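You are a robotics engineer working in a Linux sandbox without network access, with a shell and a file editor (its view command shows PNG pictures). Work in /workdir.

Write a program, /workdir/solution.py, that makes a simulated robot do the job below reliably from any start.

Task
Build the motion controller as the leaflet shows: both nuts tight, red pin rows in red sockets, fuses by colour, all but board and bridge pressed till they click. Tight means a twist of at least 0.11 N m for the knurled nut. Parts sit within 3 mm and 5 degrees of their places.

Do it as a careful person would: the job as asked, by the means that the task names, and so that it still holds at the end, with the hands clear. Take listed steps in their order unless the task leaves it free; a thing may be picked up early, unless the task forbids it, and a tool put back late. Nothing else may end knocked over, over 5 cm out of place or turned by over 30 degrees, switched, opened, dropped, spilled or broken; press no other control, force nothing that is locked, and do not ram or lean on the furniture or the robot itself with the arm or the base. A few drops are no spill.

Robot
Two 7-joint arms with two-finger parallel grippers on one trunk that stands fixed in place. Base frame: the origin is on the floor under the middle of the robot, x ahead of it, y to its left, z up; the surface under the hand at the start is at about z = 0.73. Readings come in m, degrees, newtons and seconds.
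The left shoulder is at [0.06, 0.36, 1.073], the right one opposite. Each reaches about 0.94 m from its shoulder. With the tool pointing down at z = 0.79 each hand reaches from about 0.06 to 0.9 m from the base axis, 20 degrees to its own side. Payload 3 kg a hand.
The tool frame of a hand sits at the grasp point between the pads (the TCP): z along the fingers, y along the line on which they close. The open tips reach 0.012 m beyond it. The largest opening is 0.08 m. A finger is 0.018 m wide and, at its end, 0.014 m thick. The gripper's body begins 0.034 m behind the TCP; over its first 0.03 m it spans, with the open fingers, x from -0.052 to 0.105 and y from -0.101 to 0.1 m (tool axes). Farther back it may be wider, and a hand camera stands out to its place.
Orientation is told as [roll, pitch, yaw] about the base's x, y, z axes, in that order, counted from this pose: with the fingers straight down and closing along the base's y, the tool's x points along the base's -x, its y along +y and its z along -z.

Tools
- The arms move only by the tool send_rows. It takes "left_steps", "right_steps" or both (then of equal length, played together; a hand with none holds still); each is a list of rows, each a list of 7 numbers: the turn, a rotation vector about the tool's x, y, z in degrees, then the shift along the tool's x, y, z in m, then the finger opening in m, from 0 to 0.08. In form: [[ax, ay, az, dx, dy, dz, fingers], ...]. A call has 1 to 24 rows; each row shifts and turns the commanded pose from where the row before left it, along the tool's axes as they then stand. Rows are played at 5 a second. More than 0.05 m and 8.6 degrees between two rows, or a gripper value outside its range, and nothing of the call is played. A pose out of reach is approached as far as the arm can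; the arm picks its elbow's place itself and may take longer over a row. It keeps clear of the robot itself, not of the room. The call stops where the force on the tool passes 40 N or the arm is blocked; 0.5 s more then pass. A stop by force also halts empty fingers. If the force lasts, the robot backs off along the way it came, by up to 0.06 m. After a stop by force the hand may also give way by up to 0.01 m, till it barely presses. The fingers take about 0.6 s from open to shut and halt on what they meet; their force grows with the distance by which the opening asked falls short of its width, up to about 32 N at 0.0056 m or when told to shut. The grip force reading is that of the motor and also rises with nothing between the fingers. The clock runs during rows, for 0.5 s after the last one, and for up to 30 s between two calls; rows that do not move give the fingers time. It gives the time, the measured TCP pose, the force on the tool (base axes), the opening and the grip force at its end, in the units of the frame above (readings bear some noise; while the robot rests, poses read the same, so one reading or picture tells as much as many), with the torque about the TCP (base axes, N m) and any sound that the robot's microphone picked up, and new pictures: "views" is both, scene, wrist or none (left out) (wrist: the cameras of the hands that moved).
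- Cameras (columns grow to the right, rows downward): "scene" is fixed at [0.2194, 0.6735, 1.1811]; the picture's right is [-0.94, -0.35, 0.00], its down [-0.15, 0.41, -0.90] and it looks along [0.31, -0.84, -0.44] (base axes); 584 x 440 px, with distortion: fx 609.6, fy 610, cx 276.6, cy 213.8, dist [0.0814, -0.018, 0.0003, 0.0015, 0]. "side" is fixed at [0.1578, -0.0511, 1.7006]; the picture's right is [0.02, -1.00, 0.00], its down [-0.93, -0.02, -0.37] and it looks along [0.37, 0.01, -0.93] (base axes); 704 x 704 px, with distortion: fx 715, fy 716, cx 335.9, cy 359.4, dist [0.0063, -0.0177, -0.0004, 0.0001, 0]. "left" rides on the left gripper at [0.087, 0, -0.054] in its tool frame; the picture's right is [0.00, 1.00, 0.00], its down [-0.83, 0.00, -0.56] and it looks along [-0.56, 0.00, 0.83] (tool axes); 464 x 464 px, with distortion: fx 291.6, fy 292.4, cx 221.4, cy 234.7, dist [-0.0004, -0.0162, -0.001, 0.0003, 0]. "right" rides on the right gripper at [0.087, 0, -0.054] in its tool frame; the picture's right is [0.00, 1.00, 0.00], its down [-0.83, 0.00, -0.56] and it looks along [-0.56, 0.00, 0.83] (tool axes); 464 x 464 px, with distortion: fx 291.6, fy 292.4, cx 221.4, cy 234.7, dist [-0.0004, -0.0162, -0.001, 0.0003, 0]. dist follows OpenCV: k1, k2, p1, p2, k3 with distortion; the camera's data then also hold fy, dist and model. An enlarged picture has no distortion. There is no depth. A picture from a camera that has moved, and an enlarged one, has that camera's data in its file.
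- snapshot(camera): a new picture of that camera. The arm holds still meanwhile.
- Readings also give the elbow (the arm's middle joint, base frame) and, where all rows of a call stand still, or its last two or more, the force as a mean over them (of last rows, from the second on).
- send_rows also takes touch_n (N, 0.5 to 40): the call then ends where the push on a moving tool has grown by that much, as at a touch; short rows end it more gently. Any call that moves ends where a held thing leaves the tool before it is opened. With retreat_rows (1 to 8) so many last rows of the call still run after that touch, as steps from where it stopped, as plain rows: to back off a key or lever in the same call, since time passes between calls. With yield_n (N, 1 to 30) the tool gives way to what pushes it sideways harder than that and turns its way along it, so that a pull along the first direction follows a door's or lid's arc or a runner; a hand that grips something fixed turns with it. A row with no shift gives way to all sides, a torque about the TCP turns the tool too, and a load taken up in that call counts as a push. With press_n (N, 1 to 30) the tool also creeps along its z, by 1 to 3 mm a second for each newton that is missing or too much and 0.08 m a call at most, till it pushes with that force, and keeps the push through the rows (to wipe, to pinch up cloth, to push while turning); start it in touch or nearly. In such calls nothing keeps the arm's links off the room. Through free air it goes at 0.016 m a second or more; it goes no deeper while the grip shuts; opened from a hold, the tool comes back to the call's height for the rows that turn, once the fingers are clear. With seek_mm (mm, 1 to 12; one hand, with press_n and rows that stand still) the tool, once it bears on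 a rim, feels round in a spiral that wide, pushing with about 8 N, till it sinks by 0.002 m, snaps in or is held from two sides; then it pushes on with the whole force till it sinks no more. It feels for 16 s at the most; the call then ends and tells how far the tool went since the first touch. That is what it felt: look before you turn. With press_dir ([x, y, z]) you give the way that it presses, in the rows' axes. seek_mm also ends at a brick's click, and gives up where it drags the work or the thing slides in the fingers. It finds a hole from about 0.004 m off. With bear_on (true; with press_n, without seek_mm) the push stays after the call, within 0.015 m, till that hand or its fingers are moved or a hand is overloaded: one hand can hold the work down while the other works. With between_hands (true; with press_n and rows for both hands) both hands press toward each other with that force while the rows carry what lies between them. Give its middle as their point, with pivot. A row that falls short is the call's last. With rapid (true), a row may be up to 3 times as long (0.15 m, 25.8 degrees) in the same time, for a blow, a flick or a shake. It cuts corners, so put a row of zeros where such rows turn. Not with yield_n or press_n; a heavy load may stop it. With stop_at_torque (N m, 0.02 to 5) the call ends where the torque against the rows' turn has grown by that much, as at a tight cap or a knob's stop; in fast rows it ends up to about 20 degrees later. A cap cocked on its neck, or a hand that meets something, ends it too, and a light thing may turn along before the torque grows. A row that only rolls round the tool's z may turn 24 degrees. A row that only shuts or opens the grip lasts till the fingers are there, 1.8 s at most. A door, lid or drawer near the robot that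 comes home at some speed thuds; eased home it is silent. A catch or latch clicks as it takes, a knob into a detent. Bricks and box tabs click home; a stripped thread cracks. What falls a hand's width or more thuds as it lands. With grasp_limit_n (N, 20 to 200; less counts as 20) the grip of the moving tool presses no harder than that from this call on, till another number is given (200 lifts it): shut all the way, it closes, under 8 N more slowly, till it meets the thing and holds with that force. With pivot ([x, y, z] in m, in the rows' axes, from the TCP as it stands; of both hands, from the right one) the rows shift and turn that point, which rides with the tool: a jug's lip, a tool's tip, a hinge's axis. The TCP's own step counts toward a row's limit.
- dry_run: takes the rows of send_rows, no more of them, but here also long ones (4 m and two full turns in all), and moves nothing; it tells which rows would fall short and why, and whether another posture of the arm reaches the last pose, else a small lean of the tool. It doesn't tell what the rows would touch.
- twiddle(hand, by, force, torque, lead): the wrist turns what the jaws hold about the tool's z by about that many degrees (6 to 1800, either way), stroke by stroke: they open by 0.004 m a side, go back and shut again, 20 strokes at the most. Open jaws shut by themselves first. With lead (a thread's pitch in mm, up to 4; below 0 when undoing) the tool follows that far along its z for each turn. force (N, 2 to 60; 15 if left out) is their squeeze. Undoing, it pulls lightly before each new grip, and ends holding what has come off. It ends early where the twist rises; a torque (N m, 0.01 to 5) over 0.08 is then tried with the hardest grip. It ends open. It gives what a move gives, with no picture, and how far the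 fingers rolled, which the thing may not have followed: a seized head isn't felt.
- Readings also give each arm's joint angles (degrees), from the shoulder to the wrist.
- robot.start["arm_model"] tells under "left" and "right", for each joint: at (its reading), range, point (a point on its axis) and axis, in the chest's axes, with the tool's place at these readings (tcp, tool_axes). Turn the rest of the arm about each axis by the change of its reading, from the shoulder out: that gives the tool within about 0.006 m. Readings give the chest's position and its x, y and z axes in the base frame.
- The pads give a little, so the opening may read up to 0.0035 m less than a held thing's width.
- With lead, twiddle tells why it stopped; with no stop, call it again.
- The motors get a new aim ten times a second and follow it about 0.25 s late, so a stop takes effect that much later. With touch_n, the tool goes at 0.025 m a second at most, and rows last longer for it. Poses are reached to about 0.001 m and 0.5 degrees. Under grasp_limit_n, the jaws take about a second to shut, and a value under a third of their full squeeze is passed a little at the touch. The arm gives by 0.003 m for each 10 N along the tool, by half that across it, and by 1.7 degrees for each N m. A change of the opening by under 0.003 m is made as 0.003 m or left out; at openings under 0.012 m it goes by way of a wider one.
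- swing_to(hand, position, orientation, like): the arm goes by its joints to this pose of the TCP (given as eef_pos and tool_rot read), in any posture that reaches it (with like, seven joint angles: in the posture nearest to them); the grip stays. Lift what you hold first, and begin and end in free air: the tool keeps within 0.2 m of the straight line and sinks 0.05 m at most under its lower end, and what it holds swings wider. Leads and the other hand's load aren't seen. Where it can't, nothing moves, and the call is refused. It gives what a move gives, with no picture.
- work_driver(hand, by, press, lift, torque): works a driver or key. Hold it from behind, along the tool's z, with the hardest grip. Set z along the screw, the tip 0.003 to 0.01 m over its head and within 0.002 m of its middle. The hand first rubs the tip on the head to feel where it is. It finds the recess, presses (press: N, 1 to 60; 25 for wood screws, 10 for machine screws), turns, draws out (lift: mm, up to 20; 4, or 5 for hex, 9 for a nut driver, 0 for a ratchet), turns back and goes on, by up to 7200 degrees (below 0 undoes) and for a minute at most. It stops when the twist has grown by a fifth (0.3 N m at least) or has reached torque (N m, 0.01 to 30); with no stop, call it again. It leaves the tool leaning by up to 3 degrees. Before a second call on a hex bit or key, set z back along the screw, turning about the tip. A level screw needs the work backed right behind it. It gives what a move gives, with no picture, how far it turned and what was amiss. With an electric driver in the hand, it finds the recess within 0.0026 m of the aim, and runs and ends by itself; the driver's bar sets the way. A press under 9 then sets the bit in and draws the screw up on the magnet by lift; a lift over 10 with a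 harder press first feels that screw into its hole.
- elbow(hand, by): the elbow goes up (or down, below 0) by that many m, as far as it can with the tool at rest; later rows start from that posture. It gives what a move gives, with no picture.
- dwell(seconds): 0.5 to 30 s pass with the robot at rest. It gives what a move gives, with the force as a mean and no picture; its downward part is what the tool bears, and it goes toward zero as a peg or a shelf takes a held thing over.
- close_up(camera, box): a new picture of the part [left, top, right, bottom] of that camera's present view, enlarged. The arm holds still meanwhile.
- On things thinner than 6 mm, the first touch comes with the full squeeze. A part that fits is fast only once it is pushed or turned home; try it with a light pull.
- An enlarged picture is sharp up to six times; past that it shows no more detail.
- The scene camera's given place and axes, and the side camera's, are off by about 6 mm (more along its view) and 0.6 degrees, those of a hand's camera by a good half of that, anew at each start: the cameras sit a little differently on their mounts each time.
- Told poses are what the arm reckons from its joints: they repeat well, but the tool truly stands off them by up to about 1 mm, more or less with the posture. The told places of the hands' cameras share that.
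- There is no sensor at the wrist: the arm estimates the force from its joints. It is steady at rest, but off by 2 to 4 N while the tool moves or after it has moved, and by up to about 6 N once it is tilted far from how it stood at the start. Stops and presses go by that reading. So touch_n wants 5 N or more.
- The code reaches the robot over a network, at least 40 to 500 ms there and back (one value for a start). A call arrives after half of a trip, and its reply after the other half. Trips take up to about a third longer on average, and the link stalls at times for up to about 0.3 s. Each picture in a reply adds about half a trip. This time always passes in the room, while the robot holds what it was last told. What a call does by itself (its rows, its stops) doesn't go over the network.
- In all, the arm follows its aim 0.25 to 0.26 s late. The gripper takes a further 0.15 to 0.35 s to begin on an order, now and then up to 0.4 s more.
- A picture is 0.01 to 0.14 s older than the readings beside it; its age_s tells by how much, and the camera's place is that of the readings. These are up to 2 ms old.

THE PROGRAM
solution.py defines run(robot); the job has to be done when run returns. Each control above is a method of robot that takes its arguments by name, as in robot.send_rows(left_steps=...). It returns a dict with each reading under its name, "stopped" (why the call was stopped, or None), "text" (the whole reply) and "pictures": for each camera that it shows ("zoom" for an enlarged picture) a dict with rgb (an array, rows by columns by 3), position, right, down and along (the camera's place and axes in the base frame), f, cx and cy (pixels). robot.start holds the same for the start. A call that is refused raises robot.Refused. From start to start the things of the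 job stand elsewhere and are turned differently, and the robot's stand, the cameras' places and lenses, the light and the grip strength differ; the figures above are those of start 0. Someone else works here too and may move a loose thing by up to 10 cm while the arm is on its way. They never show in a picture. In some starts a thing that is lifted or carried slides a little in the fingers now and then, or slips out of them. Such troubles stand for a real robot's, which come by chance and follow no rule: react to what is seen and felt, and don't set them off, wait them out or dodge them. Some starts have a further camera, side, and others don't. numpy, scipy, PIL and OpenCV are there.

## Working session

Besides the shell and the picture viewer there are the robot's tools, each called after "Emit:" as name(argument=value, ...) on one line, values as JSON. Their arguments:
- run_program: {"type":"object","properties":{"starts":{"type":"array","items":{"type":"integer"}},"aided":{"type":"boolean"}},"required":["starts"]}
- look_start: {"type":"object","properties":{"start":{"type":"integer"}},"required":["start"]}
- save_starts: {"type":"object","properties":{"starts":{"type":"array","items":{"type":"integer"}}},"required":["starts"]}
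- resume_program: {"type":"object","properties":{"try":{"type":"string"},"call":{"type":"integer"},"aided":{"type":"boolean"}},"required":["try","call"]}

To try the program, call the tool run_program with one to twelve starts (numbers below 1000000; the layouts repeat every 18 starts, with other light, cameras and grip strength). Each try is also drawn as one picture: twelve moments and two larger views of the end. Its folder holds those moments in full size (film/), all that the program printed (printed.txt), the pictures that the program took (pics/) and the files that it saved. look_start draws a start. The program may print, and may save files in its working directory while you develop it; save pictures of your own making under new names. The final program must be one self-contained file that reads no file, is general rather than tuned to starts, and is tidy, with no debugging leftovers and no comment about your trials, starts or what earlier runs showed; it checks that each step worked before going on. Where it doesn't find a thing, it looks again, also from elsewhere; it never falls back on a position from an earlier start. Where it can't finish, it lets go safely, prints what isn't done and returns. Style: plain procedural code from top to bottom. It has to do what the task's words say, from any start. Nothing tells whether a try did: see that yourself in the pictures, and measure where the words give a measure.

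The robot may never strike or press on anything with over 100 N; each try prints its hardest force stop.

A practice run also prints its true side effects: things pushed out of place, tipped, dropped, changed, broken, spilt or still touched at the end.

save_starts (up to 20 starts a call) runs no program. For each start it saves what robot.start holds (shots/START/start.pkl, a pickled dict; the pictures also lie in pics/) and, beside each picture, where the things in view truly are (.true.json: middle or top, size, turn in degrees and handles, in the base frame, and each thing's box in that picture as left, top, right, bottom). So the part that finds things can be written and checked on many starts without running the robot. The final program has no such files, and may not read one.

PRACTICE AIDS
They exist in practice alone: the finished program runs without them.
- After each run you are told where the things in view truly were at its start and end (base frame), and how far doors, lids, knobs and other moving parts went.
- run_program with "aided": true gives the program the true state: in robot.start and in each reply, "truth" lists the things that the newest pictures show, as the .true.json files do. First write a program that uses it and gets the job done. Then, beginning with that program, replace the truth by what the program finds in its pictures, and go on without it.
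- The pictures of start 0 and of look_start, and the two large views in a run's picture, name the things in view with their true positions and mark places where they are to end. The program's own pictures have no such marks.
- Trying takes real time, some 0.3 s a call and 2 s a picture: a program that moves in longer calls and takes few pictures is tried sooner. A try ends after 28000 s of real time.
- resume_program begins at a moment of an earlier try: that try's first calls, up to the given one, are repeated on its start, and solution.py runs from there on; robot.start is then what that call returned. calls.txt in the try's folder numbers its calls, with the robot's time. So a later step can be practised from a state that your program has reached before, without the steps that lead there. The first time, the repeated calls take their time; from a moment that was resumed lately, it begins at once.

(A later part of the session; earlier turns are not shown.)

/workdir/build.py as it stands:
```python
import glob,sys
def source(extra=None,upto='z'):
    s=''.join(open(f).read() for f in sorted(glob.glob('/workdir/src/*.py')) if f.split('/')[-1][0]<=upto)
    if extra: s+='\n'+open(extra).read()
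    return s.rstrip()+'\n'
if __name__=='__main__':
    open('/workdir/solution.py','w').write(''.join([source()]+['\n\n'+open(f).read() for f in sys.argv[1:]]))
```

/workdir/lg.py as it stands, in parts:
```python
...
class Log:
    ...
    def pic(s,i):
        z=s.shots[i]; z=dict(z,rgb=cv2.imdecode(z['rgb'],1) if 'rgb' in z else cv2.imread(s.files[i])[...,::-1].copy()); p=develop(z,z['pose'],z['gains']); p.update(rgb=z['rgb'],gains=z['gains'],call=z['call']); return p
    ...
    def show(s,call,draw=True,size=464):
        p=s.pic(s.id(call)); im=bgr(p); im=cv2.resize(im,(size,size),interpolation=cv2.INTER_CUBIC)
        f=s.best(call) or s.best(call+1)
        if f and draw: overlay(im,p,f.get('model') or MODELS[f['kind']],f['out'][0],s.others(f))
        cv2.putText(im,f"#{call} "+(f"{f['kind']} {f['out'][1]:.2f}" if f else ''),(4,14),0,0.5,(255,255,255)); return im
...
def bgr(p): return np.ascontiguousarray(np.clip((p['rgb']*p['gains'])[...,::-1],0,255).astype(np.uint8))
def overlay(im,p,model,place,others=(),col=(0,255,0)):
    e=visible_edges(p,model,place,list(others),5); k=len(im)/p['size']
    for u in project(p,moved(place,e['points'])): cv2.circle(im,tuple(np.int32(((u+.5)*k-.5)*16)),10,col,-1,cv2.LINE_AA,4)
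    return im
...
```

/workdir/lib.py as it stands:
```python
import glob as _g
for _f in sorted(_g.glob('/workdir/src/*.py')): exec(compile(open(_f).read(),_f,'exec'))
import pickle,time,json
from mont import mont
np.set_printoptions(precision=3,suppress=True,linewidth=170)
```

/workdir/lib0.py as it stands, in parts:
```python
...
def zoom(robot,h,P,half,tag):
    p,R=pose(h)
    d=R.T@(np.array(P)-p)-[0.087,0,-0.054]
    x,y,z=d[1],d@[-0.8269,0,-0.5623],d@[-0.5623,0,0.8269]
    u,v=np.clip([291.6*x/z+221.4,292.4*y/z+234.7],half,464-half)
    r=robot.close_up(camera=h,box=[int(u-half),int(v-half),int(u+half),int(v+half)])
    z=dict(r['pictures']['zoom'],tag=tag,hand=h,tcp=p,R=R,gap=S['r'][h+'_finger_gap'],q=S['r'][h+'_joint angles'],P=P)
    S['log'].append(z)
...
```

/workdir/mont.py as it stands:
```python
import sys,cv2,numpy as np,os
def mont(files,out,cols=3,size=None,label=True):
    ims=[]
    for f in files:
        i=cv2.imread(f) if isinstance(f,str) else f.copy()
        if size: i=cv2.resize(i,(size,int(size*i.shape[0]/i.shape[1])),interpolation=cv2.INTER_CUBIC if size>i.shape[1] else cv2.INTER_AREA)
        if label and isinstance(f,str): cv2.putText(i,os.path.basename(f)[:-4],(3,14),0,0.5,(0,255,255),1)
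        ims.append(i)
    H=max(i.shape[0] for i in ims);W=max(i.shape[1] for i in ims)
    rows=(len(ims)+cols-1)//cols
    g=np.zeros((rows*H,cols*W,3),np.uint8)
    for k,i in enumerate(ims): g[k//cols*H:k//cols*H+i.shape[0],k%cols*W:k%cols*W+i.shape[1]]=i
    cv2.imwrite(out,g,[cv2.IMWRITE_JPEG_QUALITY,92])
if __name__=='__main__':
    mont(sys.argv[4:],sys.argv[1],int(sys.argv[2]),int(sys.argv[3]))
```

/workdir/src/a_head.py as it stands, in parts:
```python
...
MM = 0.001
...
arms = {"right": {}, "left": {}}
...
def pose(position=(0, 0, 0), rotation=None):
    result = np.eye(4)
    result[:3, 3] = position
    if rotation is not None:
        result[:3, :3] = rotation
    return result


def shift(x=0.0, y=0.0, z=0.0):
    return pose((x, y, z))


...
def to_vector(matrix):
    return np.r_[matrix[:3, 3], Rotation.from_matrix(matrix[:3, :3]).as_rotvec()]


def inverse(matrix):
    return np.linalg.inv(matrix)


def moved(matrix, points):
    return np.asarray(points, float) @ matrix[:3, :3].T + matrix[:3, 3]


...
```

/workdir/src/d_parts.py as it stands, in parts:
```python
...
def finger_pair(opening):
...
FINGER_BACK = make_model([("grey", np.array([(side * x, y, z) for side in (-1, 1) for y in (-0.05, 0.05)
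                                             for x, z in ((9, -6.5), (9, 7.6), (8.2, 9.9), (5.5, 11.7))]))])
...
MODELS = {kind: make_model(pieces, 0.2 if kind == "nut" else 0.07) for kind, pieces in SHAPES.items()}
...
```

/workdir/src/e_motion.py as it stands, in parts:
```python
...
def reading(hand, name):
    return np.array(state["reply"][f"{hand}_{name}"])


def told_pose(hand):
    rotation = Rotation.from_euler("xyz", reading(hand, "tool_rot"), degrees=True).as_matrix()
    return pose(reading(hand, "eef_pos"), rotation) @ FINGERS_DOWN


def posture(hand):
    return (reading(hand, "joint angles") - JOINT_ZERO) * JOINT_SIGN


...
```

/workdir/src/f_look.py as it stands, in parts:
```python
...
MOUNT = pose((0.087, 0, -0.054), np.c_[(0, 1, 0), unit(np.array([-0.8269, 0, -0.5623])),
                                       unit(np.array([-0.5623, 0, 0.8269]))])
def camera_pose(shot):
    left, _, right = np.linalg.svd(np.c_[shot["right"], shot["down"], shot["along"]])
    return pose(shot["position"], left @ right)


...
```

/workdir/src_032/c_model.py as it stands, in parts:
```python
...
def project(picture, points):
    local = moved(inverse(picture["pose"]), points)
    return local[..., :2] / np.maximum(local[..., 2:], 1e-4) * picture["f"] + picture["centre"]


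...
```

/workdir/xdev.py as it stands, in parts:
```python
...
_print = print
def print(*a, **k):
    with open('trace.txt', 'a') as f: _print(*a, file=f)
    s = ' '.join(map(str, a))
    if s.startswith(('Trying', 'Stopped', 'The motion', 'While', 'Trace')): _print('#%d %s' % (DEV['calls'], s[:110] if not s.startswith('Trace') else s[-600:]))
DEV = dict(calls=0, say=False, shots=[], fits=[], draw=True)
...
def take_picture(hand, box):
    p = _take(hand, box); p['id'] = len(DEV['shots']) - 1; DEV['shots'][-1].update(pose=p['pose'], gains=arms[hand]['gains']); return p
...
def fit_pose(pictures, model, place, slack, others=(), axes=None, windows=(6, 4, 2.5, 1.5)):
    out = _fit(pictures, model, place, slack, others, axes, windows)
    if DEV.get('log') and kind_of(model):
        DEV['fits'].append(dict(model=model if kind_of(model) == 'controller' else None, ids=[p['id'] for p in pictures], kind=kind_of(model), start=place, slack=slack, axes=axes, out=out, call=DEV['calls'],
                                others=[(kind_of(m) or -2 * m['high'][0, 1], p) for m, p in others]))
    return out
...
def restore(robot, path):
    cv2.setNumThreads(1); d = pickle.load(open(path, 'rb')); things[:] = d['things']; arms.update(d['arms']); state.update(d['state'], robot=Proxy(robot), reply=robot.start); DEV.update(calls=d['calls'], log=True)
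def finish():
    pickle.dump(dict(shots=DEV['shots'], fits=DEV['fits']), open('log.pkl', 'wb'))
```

Emit:
resume_program(try="033_start0", call=150)

```text
start 0: the program ran to its end; ended at 268 s after 7 calls; force stops 0; side effects: none; picture: runs/035_start0/film.png
truly, at the start (base frame, m): power supply middle [0.503, -0.131, 0.755], turned -90.0 degrees; control board middle [0.603, 0.095, 0.742], turned -70.0 degrees; fan bridge middle [0.383, -0.11, 0.736], turned 91.0 degrees; stepper driver middle [0.442, 0.121, 0.737], turned -56.0 degrees; stepper driver middle [0.569, 0.26, 0.737], turned -10.0 degrees; stepper driver middle [0.469, 0.238, 0.737], turned -176.0 degrees; stepper driver middle [0.38, 0.204, 0.737], turned -178.0 degrees; stepper driver middle [0.423, 0.058, 0.737], turned 23.0 degrees; stepper driver middle [0.385, 0.156, 0.737], turned 66.0 degrees; radio module middle [0.392, -0.346, 0.738], turned 6.0 degrees; ten amp fuse middle [0.579, -0.39, 0.733], turned -101.0 degrees; fifteen amp fuse middle [0.621, -0.211, 0.733], turned 50.0 degrees; twenty amp fuse middle [0.665, -0.327, 0.745], turned -89.0 degrees; terminal block middle [0.488, -0.268, 0.736], turned 58.0 degrees; terminal block middle [0.671, -0.121, 0.736], turned 108.0 degrees; terminal block middle [0.61, -0.091, 0.736], turned -112.0 degrees
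truly, at the end (base frame, m): power supply middle [0.504, -0.131, 0.755], turned -91.0 degrees; control board middle [0.507, -0.131, 0.782], turned -91.0 degrees; fan bridge middle [0.383, -0.11, 0.736], turned 91.0 degrees; stepper driver middle [0.442, 0.121, 0.737], turned -56.0 degrees; stepper driver middle [0.569, 0.26, 0.737], turned -10.0 degrees; stepper driver middle [0.469, 0.238, 0.737], turned -176.0 degrees; stepper driver middle [0.38, 0.204, 0.737], turned -178.0 degrees; stepper driver middle [0.423, 0.058, 0.737], turned 23.0 degrees; stepper driver middle [0.385, 0.156, 0.737], turned 66.0 degrees; radio module middle [0.392, -0.346, 0.738], turned 6.0 degrees; ten amp fuse middle [0.579, -0.39, 0.733], turned -101.0 degrees; fifteen amp fuse middle [0.621, -0.211, 0.733], turned 50.0 degrees; twenty amp fuse middle [0.665, -0.327, 0.745], turned -89.0 degrees; terminal block middle [0.488, -0.268, 0.736], turned 58.0 degrees; terminal block middle [0.671, -0.121, 0.736], turned 108.0 degrees; terminal block middle [0.61, -0.091, 0.736], turned -112.0 degrees
start 164 [ 503.7 -211.2  795.4] [ 0.3 -1.3 -4.7] 0.0167 -11.700000000000003
open 166 [ 503.8 -211.1  797.5] [ 0.7 -1.2 -1.8] 0.0257 -11.799999999999997
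wait 167 [ 503.8 -211.1  797.5] [ 0.7 -1.2 -1.8] 0.0257 -11.799999999999997
up 169 [ 503.8 -211.   827.9] [ 0.6 -0.5 -1.7] 0.0257 -11.700000000000003
```

```bash
cd /workdir && python3 - <<'EOF'
import glob,cv2
from mont import mont
a=sorted(glob.glob('runs/035_start0/pics/*zoom.png'))+sorted(glob.glob('runs/034_start0/pics/*zoom.png'))[:2]
mont([cv2.imread(f) for f in a[:6]],'v/a.jpg',3,400)
EOF
```

```text
(no output)
```

View /workdir/v/a.jpg

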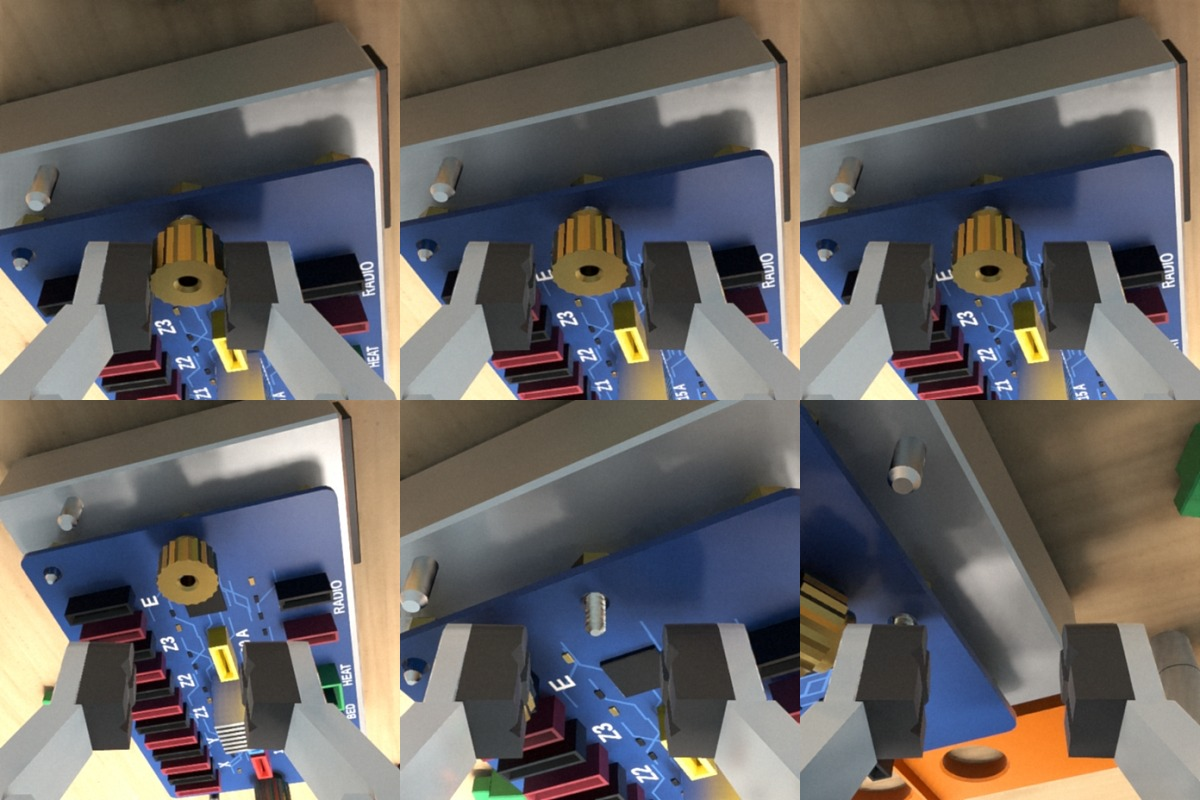

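```bash
cd /workdir && cat > e9.py <<'EOF'
def run(robot):
    restore(robot, '/workdir/runs/033_start0/cp_r163.pkl')
    hand = 'right'; arm = arms[hand]; arm['at'] = told_pose(hand) @ arm['bias']; arm['opening'] = 0.0258
    def snap(tag):
        take_picture(hand, (100, 160, 360, 420)); _print(tag, DEV['calls'], (arm['at'][:3, 3] * 1000).round(1), reading(hand, 'tool_rot'), reading(hand, 'force'), reading(hand, 'finger_gap'), posture(hand))
    snap('start')
    _print(robot.start['text'][:1500])
    finish()
EOF
python3 build.py xdev.py e9.py
```

```text
(no output)
```

Emit:
resume_program(try="033_start0", call=152)

```text
start 0: the program ran to its end; ended at 267 s after 1 calls; force stops 0; side effects: none; picture: runs/036_start0/film.png
truly, at the start (base frame, m): power supply middle [0.503, -0.131, 0.755], turned -90.0 degrees; control board middle [0.603, 0.095, 0.742], turned -70.0 degrees; fan bridge middle [0.383, -0.11, 0.736], turned 91.0 degrees; stepper driver middle [0.442, 0.121, 0.737], turned -56.0 degrees; stepper driver middle [0.569, 0.26, 0.737], turned -10.0 degrees; stepper driver middle [0.469, 0.238, 0.737], turned -176.0 degrees; stepper driver middle [0.38, 0.204, 0.737], turned -178.0 degrees; stepper driver middle [0.423, 0.058, 0.737], turned 23.0 degrees; stepper driver middle [0.385, 0.156, 0.737], turned 66.0 degrees; radio module middle [0.392, -0.346, 0.738], turned 6.0 degrees; ten amp fuse middle [0.579, -0.39, 0.733], turned -101.0 degrees; fifteen amp fuse middle [0.621, -0.211, 0.733], turned 50.0 degrees; twenty amp fuse middle [0.665, -0.327, 0.745], turned -89.0 degrees; terminal block middle [0.488, -0.268, 0.736], turned 58.0 degrees; terminal block middle [0.671, -0.121, 0.736], turned 108.0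 degrees; terminal block middle [0.61, -0.091, 0.736], turned -112.0 degrees
truly, at the end (base frame, m): power supply middle [0.504, -0.132, 0.755], turned -91.0 degrees; control board middle [0.507, -0.131, 0.782], turned -91.0 degrees; fan bridge middle [0.383, -0.11, 0.736], turned 91.0 degrees; stepper driver middle [0.442, 0.121, 0.737], turned -56.0 degrees; stepper driver middle [0.569, 0.26, 0.737], turned -10.0 degrees; stepper driver middle [0.469, 0.238, 0.737], turned -176.0 degrees; stepper driver middle [0.38, 0.204, 0.737], turned -178.0 degrees; stepper driver middle [0.423, 0.058, 0.737], turned 23.0 degrees; stepper driver middle [0.385, 0.156, 0.737], turned 66.0 degrees; radio module middle [0.392, -0.346, 0.738], turned 6.0 degrees; fifteen amp fuse middle [0.621, -0.211, 0.733], turned 50.0 degrees; twenty amp fuse middle [0.665, -0.327, 0.745], turned -89.0 degrees; terminal block middle [0.488, -0.268, 0.736], turned 58.0 degrees; terminal block middle [0.671, -0.121, 0.736], turned 108.0 degrees; terminal block middle [0.61, -0.091, 0.736], turned -112.0 degrees; knurled nut middle [0.504, -0.051, 0.779], turned -131.0 degrees
start 164 [ 504.6 -211.   794.7] [-0.2 -0.1 14.5] [-0.3 -1.2  0.2] 0.0257 [  31.1   20.1  -10.6 -142.5   11.1  162.    41. ]
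time_s: 267.1
left_eef_pos: [0.4205, 0.399, 1.0501]
left_tool_rot: [0.1, -0.1, -0.1]
left_force: [-0.5, 0.1, 1.6]
left_wrist_torque: [-0.18, -0.13, 0.0]
left_finger_gap: 0.0801
left_grasp_force: 0.1
left_joint angles: [-5.9, -31.9, -0.2, 153.1, -0.2, 58.7, -6.1]
left_elbow: [-0.0369, 0.35, 1.385]
right_eef_pos: [0.5031, -0.2124, 0.795]
right_tool_rot: [-0.2, -0.1, 14.5]
right_force: [-0.3, -1.2, 0.2]
right_wrist_torque: [0.24, -0.13, -0.05]
right_finger_gap: 0.0257
right_grasp_force: 0.0
right_joint angles: [31.1, 20.1, -10.6, 142.5, 11.1, 18.0, -4.0]
right_elbow: [0.226, -0.2779, 1.3421]
right joints allow a turn about the tool's z of: [160.0, -260.0]
chest position: [-0.0001, -0.0, 1.073]
chest axes: [[1.0, 0.0, 0.0], [0.0, 1.0, 0.0], [0.0, 0.0, 1.0]]
```

```bash
cd /workdir && sed -n '/CHECKPOINT 10 /,/CHECKPOINT 12 /p' runs/033_start12/trace.txt | cut -c1-150 | grep -v "measure_controller\|STOPPED: stopped in row" | head -120
```

```text
CHECKPOINT 10 call 451 time 751.1
#451 t=751 cpu=84 pick blue fuse at [0.5123, -0.3088, 0.7424] up 1.00 right cost 0.1 w 5.5
  #454 measure_loose right [-0.1 -0.2 -0.   0.   0.   0.1] 0.52
  #456 measure_loose right [ 0.  -0.  -0.   0.1  0.1  0.2] 0.59
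  #458 closed gap 4.4 grip 32.3
  #460 measure_held right [-0.  -0.2 -0.1 -0.7  1.5  0.2] 0.76
#460 t=761 cpu=84 enter 10 blue fuse right
  #464 measure_held right [ 0.  -0.1 -0.  -0.2  0.3  0.1] 0.70
  #467 measure_held right [ 0.1  0.  -0.1 -0.4 -0.9 -0.2] 0.53
  #471 height 6.1 off [0.2 0.7] F [-2.1 -0.9  0.4] gap 4.4
  #471 height 6.1 off [0.2 0.7] F [-2.1 -0.9  0.4] gap 4.4
  #471 height 6.1 off [0.2 0.7] F [-2.1 -0.9  0.4] gap 4.4
  #471 height 6.1 off [0.2 0.7] F [-2.1 -0.9  0.4] gap 4.4
  #472 measure_held right [-0.   0.   0.   0.  -0.1 -0.1] 0.66
#473 t=773 cpu=86 look_across right
  #478 measure_held right [ 1.6  0.1  0.8 -0.1 -0.7 -0.3] 0.54
  #481 measure_held right [ 0.   0.  -1.9  0.6 -1.3  0.3] 0.52
  #484 measure_held right [-1.   0.2 -9.2 -0.1 15.1 -0. ] 0.49
#484 t=787 cpu=87 look_across right
  #489 measure_held right [ -1.7  -0.1  11.2   0.  -13.8  -0.3] 0.59
  #492 measure_held right [ 0.  -0.1 -2.3  0.5 -1.9  0.4] 0.64
#492 t=800 cpu=89 look_across right
  #496 measure_held right [ 0.1 -0.1  2.5 -0.1  1.9 -0. ] 0.56
  #499 measure_held right [ 0.   0.  -2.6  0.4 -1.9  0.1] 0.81
#499 TROUBLE in enter: the blue fuse does not go into its seat
Trying again: the blue fuse does not go into its seat.
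CHECKPOINT r499 call 499 time 811.5
#499 t=812 cpu=90 lay_down right
#499 t=812 cpu=90 put_down [0.452, 0.04, 0.737]
  #501 measure_held right [-0.   0.   0.  -0.1 -0.2 -0. ] 0.77
#505 t=822 cpu=90 find_again blue fuse at [0.4525, 0.0401, 0.7367] up 1.00
#514 t=830 cpu=91 measure_anew blue fuse at [0.4525, 0.0401, 0.7367] up 1.00
  #518 measure_anew right [ 0.  -0.5  0.5 -0.5 -0.1  0.1] 0.75
  #518 measure_anew right [ 0.  -0.5  0.5 -0.5 -0.1  0.2] 0.75
  #518 measure_anew right [  4.4  -7.7   9.8  68.9 -73.8 -67.9] 0.22
  #518 measure_anew right [   0.4  -11.5   11.2    1.7 -128.3 -125.9] 0.26
#518 t=835 cpu=91 relocate blue fuse at [0.448, 0.0383, 0.7328] up 0.03
#518 t=835 cpu=95 pick blue fuse at [0.448, 0.0383, 0.7328] up 0.03 left cost 2.5 w 19.5
  #522 measure_loose left [-1.9  0.1 -1.9  0.   0.2 -0.2] 0.93
  #524 measure_loose left [ 0.1 -0.3  0.3 -0.1 -0.3 -0.2] 0.69
#528 TROUBLE in pick: the fingers missed the blue fuse
#528 TROUBLE in relocate: the fingers missed the blue fuse
Trying again: the fingers missed the blue fuse.
CHECKPOINT r528 call 528 time 851.6
#528 t=852 cpu=95 find_again blue fuse at [0.4496, 0.0366, 0.7329] up 0.03
#538 t=859 cpu=96 measure_anew blue fuse at [0.4496, 0.0366, 0.7329] up 0.03
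  #542 measure_anew right [ 0.1 -0.3  0.3 -0.1  0.5  0.3] 0.89
  #542 measure_anew right [ 0.1 -0.3  0.3 -0.1  0.5  0.3] 0.90
  #542 measure_anew right [  4.4  -6.2   9.7  68.2 -72.  -63.1] 0.17
  #542 measure_anew right [   0.4  -11.5   11.1    1.1 -126.6 -124.7] 0.32
#542 t=864 cpu=97 relocate blue fuse at [0.4528, 0.0379, 0.7326] up 0.04
#542 t=864 cpu=101 pick blue fuse at [0.4528, 0.0379, 0.7326] up 0.04 right cost 5.2 w 19.5
  #546 measure_loose right [ 0.1  0.   0.1 -0.  -0.  -0.1] 0.88
  #548 measure_loose right [ 0.1 -0.1  0.2 -0.  -0.1  0.1] 0.61
#552 TROUBLE in pick: the fingers missed the blue fuse
#552 TROUBLE in relocate: the fingers missed the blue fuse
Trying again: the fingers missed the blue fuse.
CHECKPOINT r552 call 552 time 883.2
#552 t=883 cpu=101 find_again blue fuse at [0.4525, 0.038, 0.7327] up 0.04
#562 t=895 cpu=102 measure_anew blue fuse at [0.4525, 0.038, 0.7327] up 0.04
  #566 measure_anew right [ 0.1 -0.9  0.6 -0.9  0.4 -0.3] 0.68
  #566 measure_anew right [ 0.1 -0.9  0.6 -0.9  0.4 -0.4] 0.68
  #566 measure_anew right [  4.2  -7.5   9.8  70.  -71.  -66.5] 0.21
  #566 measure_anew right [  0.3 -11.5  11.2  -2.4 127.9 125.7] 0.22
#566 t=900 cpu=102 relocate blue fuse at [0.457, 0.0376, 0.7332] up 0.02
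#566 t=900 cpu=107 pick blue fuse at [0.457, 0.0376, 0.7332] up 0.02 left cost 4.5 w 19.5
  #569 measure_loose left [-1.5  0.1 -2.1  0.1  0.1 -0.1] 0.90
  #571 measure_loose left [ 0.2 -0.4  0.1  0.1 -0.3 -0.2] 0.63
  #573 closed gap 18.4 grip 32.0
  #575 measure_held left [-0.1  0.1  0.1 -0.5 -0.   0.6] 0.89
#575 t=915 cpu=107 put_down [0.455, 0.042, 0.732]
  #577 measure_held left [-0.1  0.1 -0.  -0.4 -0.1 -0.2] 0.91
#581 t=926 cpu=108 pick blue fuse at [0.4548, 0.0423, 0.7323] up 0.04 left cost 2.8 w 18.4
  #584 measure_loose left [-0.  -0.   0.3 -0.2 -0.1  0.1] 0.80
  #586 measure_loose left [ 0.  -0.1 -0.1 -0.2 -0.  -0. ] 0.73
  #588 closed gap 17.2 grip 32.1
  #590 measure_held left [ 0.1 -0.4 -0.   0.2 -0.2  0.1] 0.83
#590 t=937 cpu=109 pass_over left
  #592 measure_held left [ 0.  -0.  -0.   0.1 -0.1  0.1] 0.86
  #595 pass_over right [ 3.3 -0.8 -0.1 -0.4 -0.4  0.1] 0.82
  #597 pass_over right [-1.2 -0.2 -1.6 -0.8 -0.8  0.3] 0.57
  #599 closed gap 4.4 grip 32.2
#601 t=951 cpu=109 look_across right
  #606 measure_held right [ 0.7  0.2 -1.2  0.4  1.3  0.2] 0.55
#607 t=962 cpu=110 enter 10 blue fuse right
  #609 measure_held right [-0.   0.2  0.5  0.1 -2.2  0.3] 0.64
  #612 measure_held right [-0.  -0.1 -0.   0.4  0.1 -0.2] 0.75
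  #616 height 5.9 off [ 0.3 -0.2] F [-0.9  0.4 -0.2] gap 4.4
  #616 height 5.9 off [ 0.3 -0.2] F [-0.9  0.4 -0.2] gap 4.4
  #616 height 5.9 off [ 0.3 -0.2] F [-0.9  0.4 -0.2] gap 4.4
  #616 height 5.9 off [ 0.3 -0.2] F [-0.9  0.4 -0.2] gap 4.4
  #617 measure_held right [ 0.  -0.1  0.1 -0.1  0.4 -0.2] 0.72
#618 t=971 cpu=111 look_across right
  #623 measure_held right [-2.5  0.1  0.8 -0.1  2.   0. ] 0.51
  #626 measure_held right [-0.3 -0.1 -2.7 -0.9  3.7  0.1] 0.69
#626 t=983 cpu=112 look_across right
  #630 measure_held right [ 0.1  0.   2.6 -0.1 -3.8 -0. ] 0.53
  #633 measure_held right [-0.3 -0.  -2.5 -0.1  3.7  0.1] 0.77
#633 t=995 cpu=113 look_across right
  #637 measure_held right [ 0.7  0.   2.4  0.2 -3.5 -0.1] 0.53
  #640 measure_held right [ 0.  -0.  -1.9 -0.2  0.9  0.1] 0.69
  #643 measure_held right [ 0.1 -0.1  0.1  0.2  0.1 -0.1] 0.70
  #647 height 4.5 off [ 0.2 -0.2] F [-1.4  1.3 -0.2] gap 4.4
  #647 height 4.5 off [ 0.2 -0.2] F [-1.4  1.3 -0.2] gap 4.4
  #648 height 4.3 off [ 0.2 -0.1] F [-2.   0.   9.9] gap 4.4
  #649 height 3.0 off [0.3 0.2] F [-3.3  1.1 12.7] gap 4.4
  #650 {'heard': 'snap'}
CHECKPOINT 11 call 652 time 1021.2
#652 t=1021 cpu=116 relocate yellow fuse at [0.5538, -0.2681, 0.7324] up 0.03
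#652 t=1021 cpu=121 pick yellow fuse at [0.5538, -0.2681, 0.7324] up 0.03 right cost 1.4 w 18.4
  #655 measure_loose right [ 0.7  0.2 -0.5 -0.  -1.  -0.1] 0.86
  #657 measure_loose right [-0.1 -0.2 -0.1  0.  -0.  -0.1] 0.84
  #659 closed gap 18.0 grip 32.2
  #661 measure_held right [-0.1  1.1  0.  -1.   0.6  0.1] 0.92
#661 t=1036 cpu=122 put_down [0.412, 0.043, 0.732]
  #663 measure_held right [-0.  -0.1 -0.1 -0.   0.3 -0. ] 0.99
#667 t=1048 cpu=123 pick yellow fuse at [0.4125, 0.0432, 0.7323] up 0.04 left cost 2.8 w 18.4
  #670 measure_loose left [ 2.4 -0.   3.   0.  -0.4 -0.1] 0.88
  #672 measure_loose left [-0.  -0.2  0.1 -0.  -0.2 -0.1] 0.64
  #674 closed gap 17.2 grip 32.0
```

```bash
cd /workdir && export OMP_NUM_THREADS=1; python3 - <<'EOF'
from lg import *
L=Log('033_start12')
ims=[L.show(c,True,400) for c in (460,467,477,478,481,484,605,606,612,622,623,626)]
mont(ims,'v/a.jpg',4,380)
EOF
```

```text
(no output)
```

View /workdir/v/a.jpg

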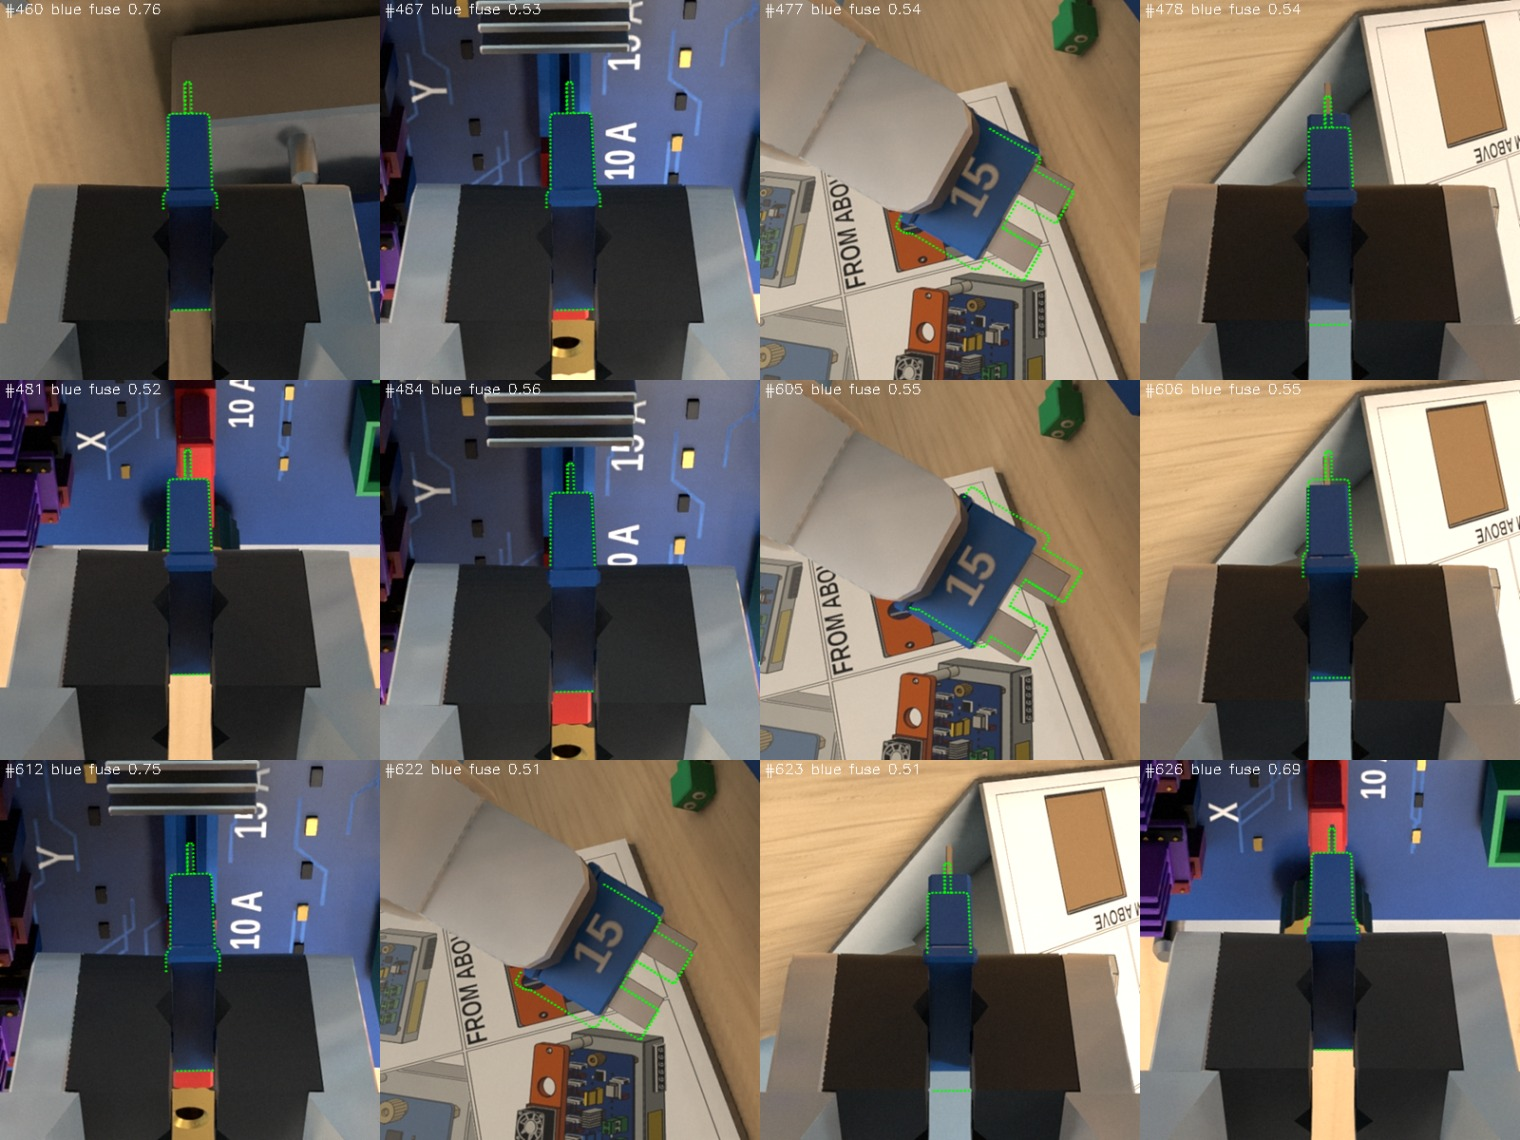

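```bash
cd /workdir && export OMP_NUM_THREADS=1; cat > s2.py <<'EOF'
from lg import *
np.set_printoptions(precision=1, suppress=True, linewidth=170)
def sides(runs):
    for run in runs:
        L = Log(run); seen = set()
        for f in L.fits:
            if len(f['ids']) == 2 and L.shots[f['ids'][0]]['hand'] != L.shots[f['ids'][1]]['hand'] and f['call'] not in seen:
                seen.add(f['call']); z = L.shots[f['ids'][0]]
                yield run, L, f, L.pic(f['ids'][0]), L.pic(f['ids'][1]), camera_pose(z) @ inverse(MOUNT)
def rel(tool, place): v = to_vector(inverse(tool) @ place); return np.r_[(inverse(tool) @ place @ shift(z=0.004))[:3, 3] / MM, np.degrees(np.arcsin((inverse(tool) @ place)[0, 2]))]
if __name__ == '__main__':
  ims = []
  for run, L, f, own, p, tool in sides(sys.argv[1:]):
    side = np.sign(moved(inverse(tool), p["pose"][:3, 3])[1])
    t2 = tool @ shift(y=side * (0.0022 + 14.9 * MM))
    fits = [fit_pose([p], FINGER_BACK, t2 @ shift(x * MM, 0, z * MM), (2, 1, 2, 0.3, 0.3, 0.3), axes=tool[:3, :3], windows=(10, 6, 4, 2.5, 1.5)) for x in range(-6, 7, 2) for z in range(-6, 7, 2)]
    seen, sh = max(fits, key=lambda f: f[1])
    q = dict(p, pose=t2 @ inverse(seen) @ p['pose']); model = MODELS[f['kind']]; others = [(finger_pair(0.0044), tool)]
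    best = lambda pics, slack: max((fit_pose(pics, model, pose(tool[:3, :3] @ np.array([x, 0, z]) * MM) @ f['start'], slack, others, tool[:3, :3], windows=(8, 6, 4, 2.5, 1.5)) for x in (-2, 0, 2) for z in (-2, 0, 2)), key=lambda t: t[1])
    a = best([q], (3, 0.1, 3, 0.3, 8, 0.3)); b = best([own, q], (3, 0.3, 3, 1, 8, 1)); c = best([own], (3, 0.3, 3, 1, 8, 1))
    print(run, p['call'], 'finger', (inverse(t2) @ seen)[:3, 3] / MM, round(sh, 2), 'side', rel(tool, a[0]), round(a[1], 2), 'both', rel(tool, b[0]), round(b[1], 2), 'own', rel(tool, c[0]), round(c[1], 2), 'run', rel(tool, L.best(f['call'])['out'][0]))
    if len(ims) < 6 and p['call'] in (477, 605, 622):
        im = cv2.resize(bgr(p), (600, 600), interpolation=cv2.INTER_CUBIC); overlay(im, p, FINGER_BACK, seen, col=(0, 0, 255)); overlay(im, q, model, b[0], others); ims.append(im)
  if ims: mont(ims, 'v/a.jpg', 3, 500)
EOF
python3 s2.py 033_start12 033_start2 033_start8
```

```text
033_start12 435 finger [-0.3 -0.7 -1.1] 0.53 side [-2.3 -0.  16.6  0.4] 0.91 both [-2.3 -0.1 16.6  0.4] 0.78 own [ 1.1 -0.2 14.5 -4.7] 0.75 run [-3.  -0.1 17.   0.3]
033_start12 477 finger [ 0.4  0.3 -0.2] 0.55 side [-0.9 -0.2 14.7 -0.1] 0.66 both [-0.9 -0.1 14.7 -0. ] 0.53 own [ 0.6 -0.2 15.1 -2.3] 0.61 run [-1.7 -0.1 14.8 -0.1]
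033_start12 488 finger [0.2 0.1 0. ] 0.66 side [-3.7 -0.1 28.  -7.1] 0.16 both [ -2.3  -0.1  23.9 -13.3] 0.26 own [ -2.5  -0.1  24.1 -11.4] 0.47 run [-2.  -0.  14.7 -0.1]
033_start12 495 finger [-0.2 -0.6 -1.2] 0.57 side [-0.7 -0.2 15.7 -0.1] 0.73 both [-0.6 -0.2 15.7  0. ] 0.57 own [-0.8 -0.1 16.  -0.4] 0.6 run [-2.1 -0.3 14.4 -0.1]
033_start12 605 finger [ 0.2 -0.  -0.2] 0.58 side [-0.7 -0.  15.7  1.2] 0.66 both [-0.7 -0.1 15.7  1.3] 0.51 own [-0.1  0.  16.8  0.9] 0.56 run [ 0.8 -0.2 16.7  1.3]
033_start12 622 finger [ 0.7  0.3 -0.1] 0.53 side [-0.8 -0.1 15.4  0.7] 0.52 both [ 2.5 -0.1 14.7 -4.2] 0.4 own [ 2.4 -0.1 14.7 -4.1] 0.8 run [-1.7 -0.2 15.3  1.5]
033_start12 629 finger [ 0.  -0.1 -0.3] 0.59 side [-0.7 -0.2 15.5  0.6] 0.62 both [-0.7 -0.2 15.5  0.7] 0.49 own [-0.7 -0.1 17.1  1.9] 0.64 run [-1.8 -0.2 15.5  1.3]
033_start12 636 finger [ 0.4  0.3 -0.3] 0.58 side [-0.7 -0.2 15.6  1.6] 0.62 both [-0.7 -0.1 15.6  1.6] 0.54 own [-0.8 -0.1 17.2  2. ] 0.63 run [-1.2 -0.2 15.6  1.5]
033_start12 691 finger [-0.1 -0.  -0.5] 0.62 side [-1.5 -0.  15.6  0.8] 0.63 both [-1.5 -0.1 15.6  0.8] 0.49 own [ 1.3 -0.1 14.5 -5.3] 0.6 run [-0.9 -0.1 16.   0.9]
033_start12 708 finger [ 0.2 -0.5 -1.2] 0.48 side [-1.7 -0.1 16.4  0.6] 0.74 both [-1.6 -0.1 16.5  0.7] 0.59 own [ 1.1 -0.1 14.6 -5.1] 0.67 run [-3.3 -0.2 15.2  0.6]
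033_start12 715 finger [ 0.2 -0.6 -1.2] 0.53 side [-1.7 -0.1 16.4  0.5] 0.71 both [-1.6 -0.  16.5  0.8] 0.6 own [-4.3  0.  18.7  5.8] 0.81 run [-2.8  0.  15.6  0.4]
033_start12 722 finger [-0.2 -0.6 -1. ] 0.56 side [-1.6 -0.  16.5  0.6] 0.69 both [-1.6 -0.1 16.5  0.6] 0.63 own [-4.1  0.  18.6  5.8] 0.83 run [-3.3  0.  15.6  0.6]
033_start12 811 finger [ 0.  -0.5 -1. ] 0.48 side [-1.6 -0.  17.1  0.8] 0.7 both [-1.6 -0.  17.1  0.9] 0.6 own [ 1.4 -0.1 15.2 -5.3] 0.73 run [-0.9 -0.1 18.   0.9]
033_start12 1007 finger [ 0.1  0.6 -1.4] 0.89 side [-0.1 -0.1 13.   0.1] 0.51 both [-0.1 -0.1 13.  -0.1] 0.63 own [ 0.2 -0.1 12.5  1.2] 0.84 run [-0.3 -0.1 12.4  5.5]
033_start12 1072 finger [-0.5  0.5 -1.7] 0.94 side [-1.  -0.  15.  -0.5] 0.51 both [-1.4  0.  15.  -0.2] 0.66 own [-1.2  0.  14.7 -0. ] 0.73 run [-0.8 -0.  14.1  0.5]
033_start2 425 finger [ 2.2  0.7 -0.7] 0.93 side [-0.5  0.  16.6 -0.2] 0.96 both [-0.5  0.  16.6  0. ] 0.81 own [-0.1  0.  16.5 -0.2] 0.85 run [ 0.8  0.1 16.1 -0.2]
033_start2 442 finger [ 2.5  0.6 -0.6] 0.93 side [-0.6  0.1 16.6 -0.1] 0.96 both [-0.5  0.  16.6  0.2] 0.76 own [-0.2  0.  16.5 -0. ] 0.81 run [ 0.8  0.1 15.7 -0.2]
033_start2 516 finger [2.9 0.1 1. ] 0.95 side [-0.   0.  15.6  0.8] 0.77 both [-0.  -0.1 15.6  0.6] 0.77 own [ 0.8 -0.1 15.  -1.4] 0.89 run [-0.4 -0.  15.7  0.9]
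033_start2 558 finger [ 2.2  1.  -0.7] 0.96 side [-1.   0.  16.3  0.5] 0.74 both [-1.   0.2 16.4  0.7] 0.67 own [-0.8  0.2 16.5  1.4] 0.73 run [ 0.5  0.3 16.5  0.6]
033_start2 575 finger [ 1.8  0.7 -0.9] 0.96 side [-1.1  0.3 16.3  0.8] 0.77 both [-1.1  0.2 16.4  0.9] 0.72 own [-0.9  0.2 16.5  1.6] 0.81 run [-0.4  0.2 15.7  0.9]
033_start2 746 finger [ 3.   0.7 -0. ] 0.63 side [ 0.2 -0.  14.   0.5] 0.74 both [ 0.2  0.  13.8  1.1] 0.6 own [ 0.2 -0.  13.2  1.8] 0.84 run [ 0.4 -0.  12.9  2.2]
033_start8 427 finger [-0.8 -0.6  1.8] 0.85 side [ 0.1  0.  13.9  0.2] 0.95 both [ 0.1 -0.1 13.9  0.3] 0.81 own [ 0.5 -0.  13.7  0.1] 0.79 run [ 0.6 -0.  13.6  0.3]
033_start8 485 finger [-0.8  0.   0.2] 0.95 side [-0.4  0.  15.2  0.7] 0.89 both [-0.4  0.1 15.2  0.6] 0.81 own [-0.5  0.1 15.3 -0.2] 0.72 run [-1.1  0.1 14.9  0.9]
033_start8 539 finger [-0.6  0.1  0.2] 0.94 side [-0.3  0.  15.   0.7] 0.9 both [-0.3 -0.  15.   0.6] 0.89 own [-0.1 -0.  14.9 -0.5] 0.91 run [-1.  -0.  14.8  0.8]
```

View /workdir/v/a.jpg

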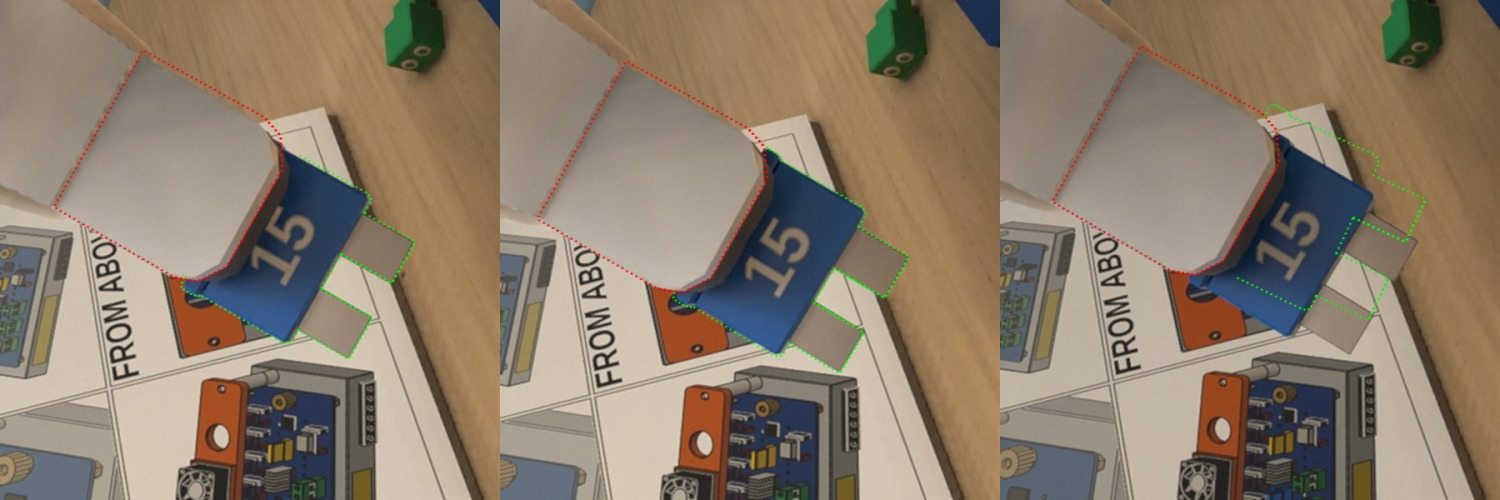

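```bash
cd /workdir && export OMP_NUM_THREADS=1; cat > s3.py <<'EOF'
from s2 import *
ims=[]
for run, L, f, own, p, tool in sides(['033_start12','033_start2','033_start8']):
    if p['call'] not in (477,708,1007,425,516,427): continue
    side = np.sign(moved(inverse(tool), p["pose"][:3, 3])[1])
    t2 = tool @ shift(y=side * (0.0022 + 14.9 * MM))
    fits = [fit_pose([p], FINGER_BACK, t2 @ shift(x * MM, 0, z * MM), (2, 0.3, 2, 0.3, 0.3, 0.3), axes=tool[:3, :3], windows=(10, 6, 4, 2.5, 1.5)) for x in range(-6, 7, 2) for z in range(-6, 7, 2)]
    seen, sh = max(fits, key=lambda f: f[1])
    g=np.stack(np.meshgrid(np.linspace(-14,14,448),np.linspace(-12,16,448)),-1)
    P=moved(seen,np.stack([g[...,0],0*g[...,0],g[...,1]],-1)*MM); im=cv2.remap(bgr(p),np.float32(project(p,P)),None,cv2.INTER_CUBIC)
    for x in (-9,0,9): cv2.line(im,(int((x+14)*16),0),(int((x+14)*16),30),(0,0,255),1); cv2.line(im,(int((x+14)*16),418),(int((x+14)*16),448),(0,0,255),1)
    for z in (-6.5,0,11.7): cv2.line(im,(0,int((z+12)*16)),(30,int((z+12)*16)),(0,0,255),1)
    cv2.putText(im,str(((inverse(seen)@p['pose'])[:3,3]*1000).round(0)),(40,440),0,0.5,(255,255,255)); ims.append(im)
mont(ims,'v/a.jpg',3,448)
EOF
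python3 s3.py
```

```text
(no output)
```

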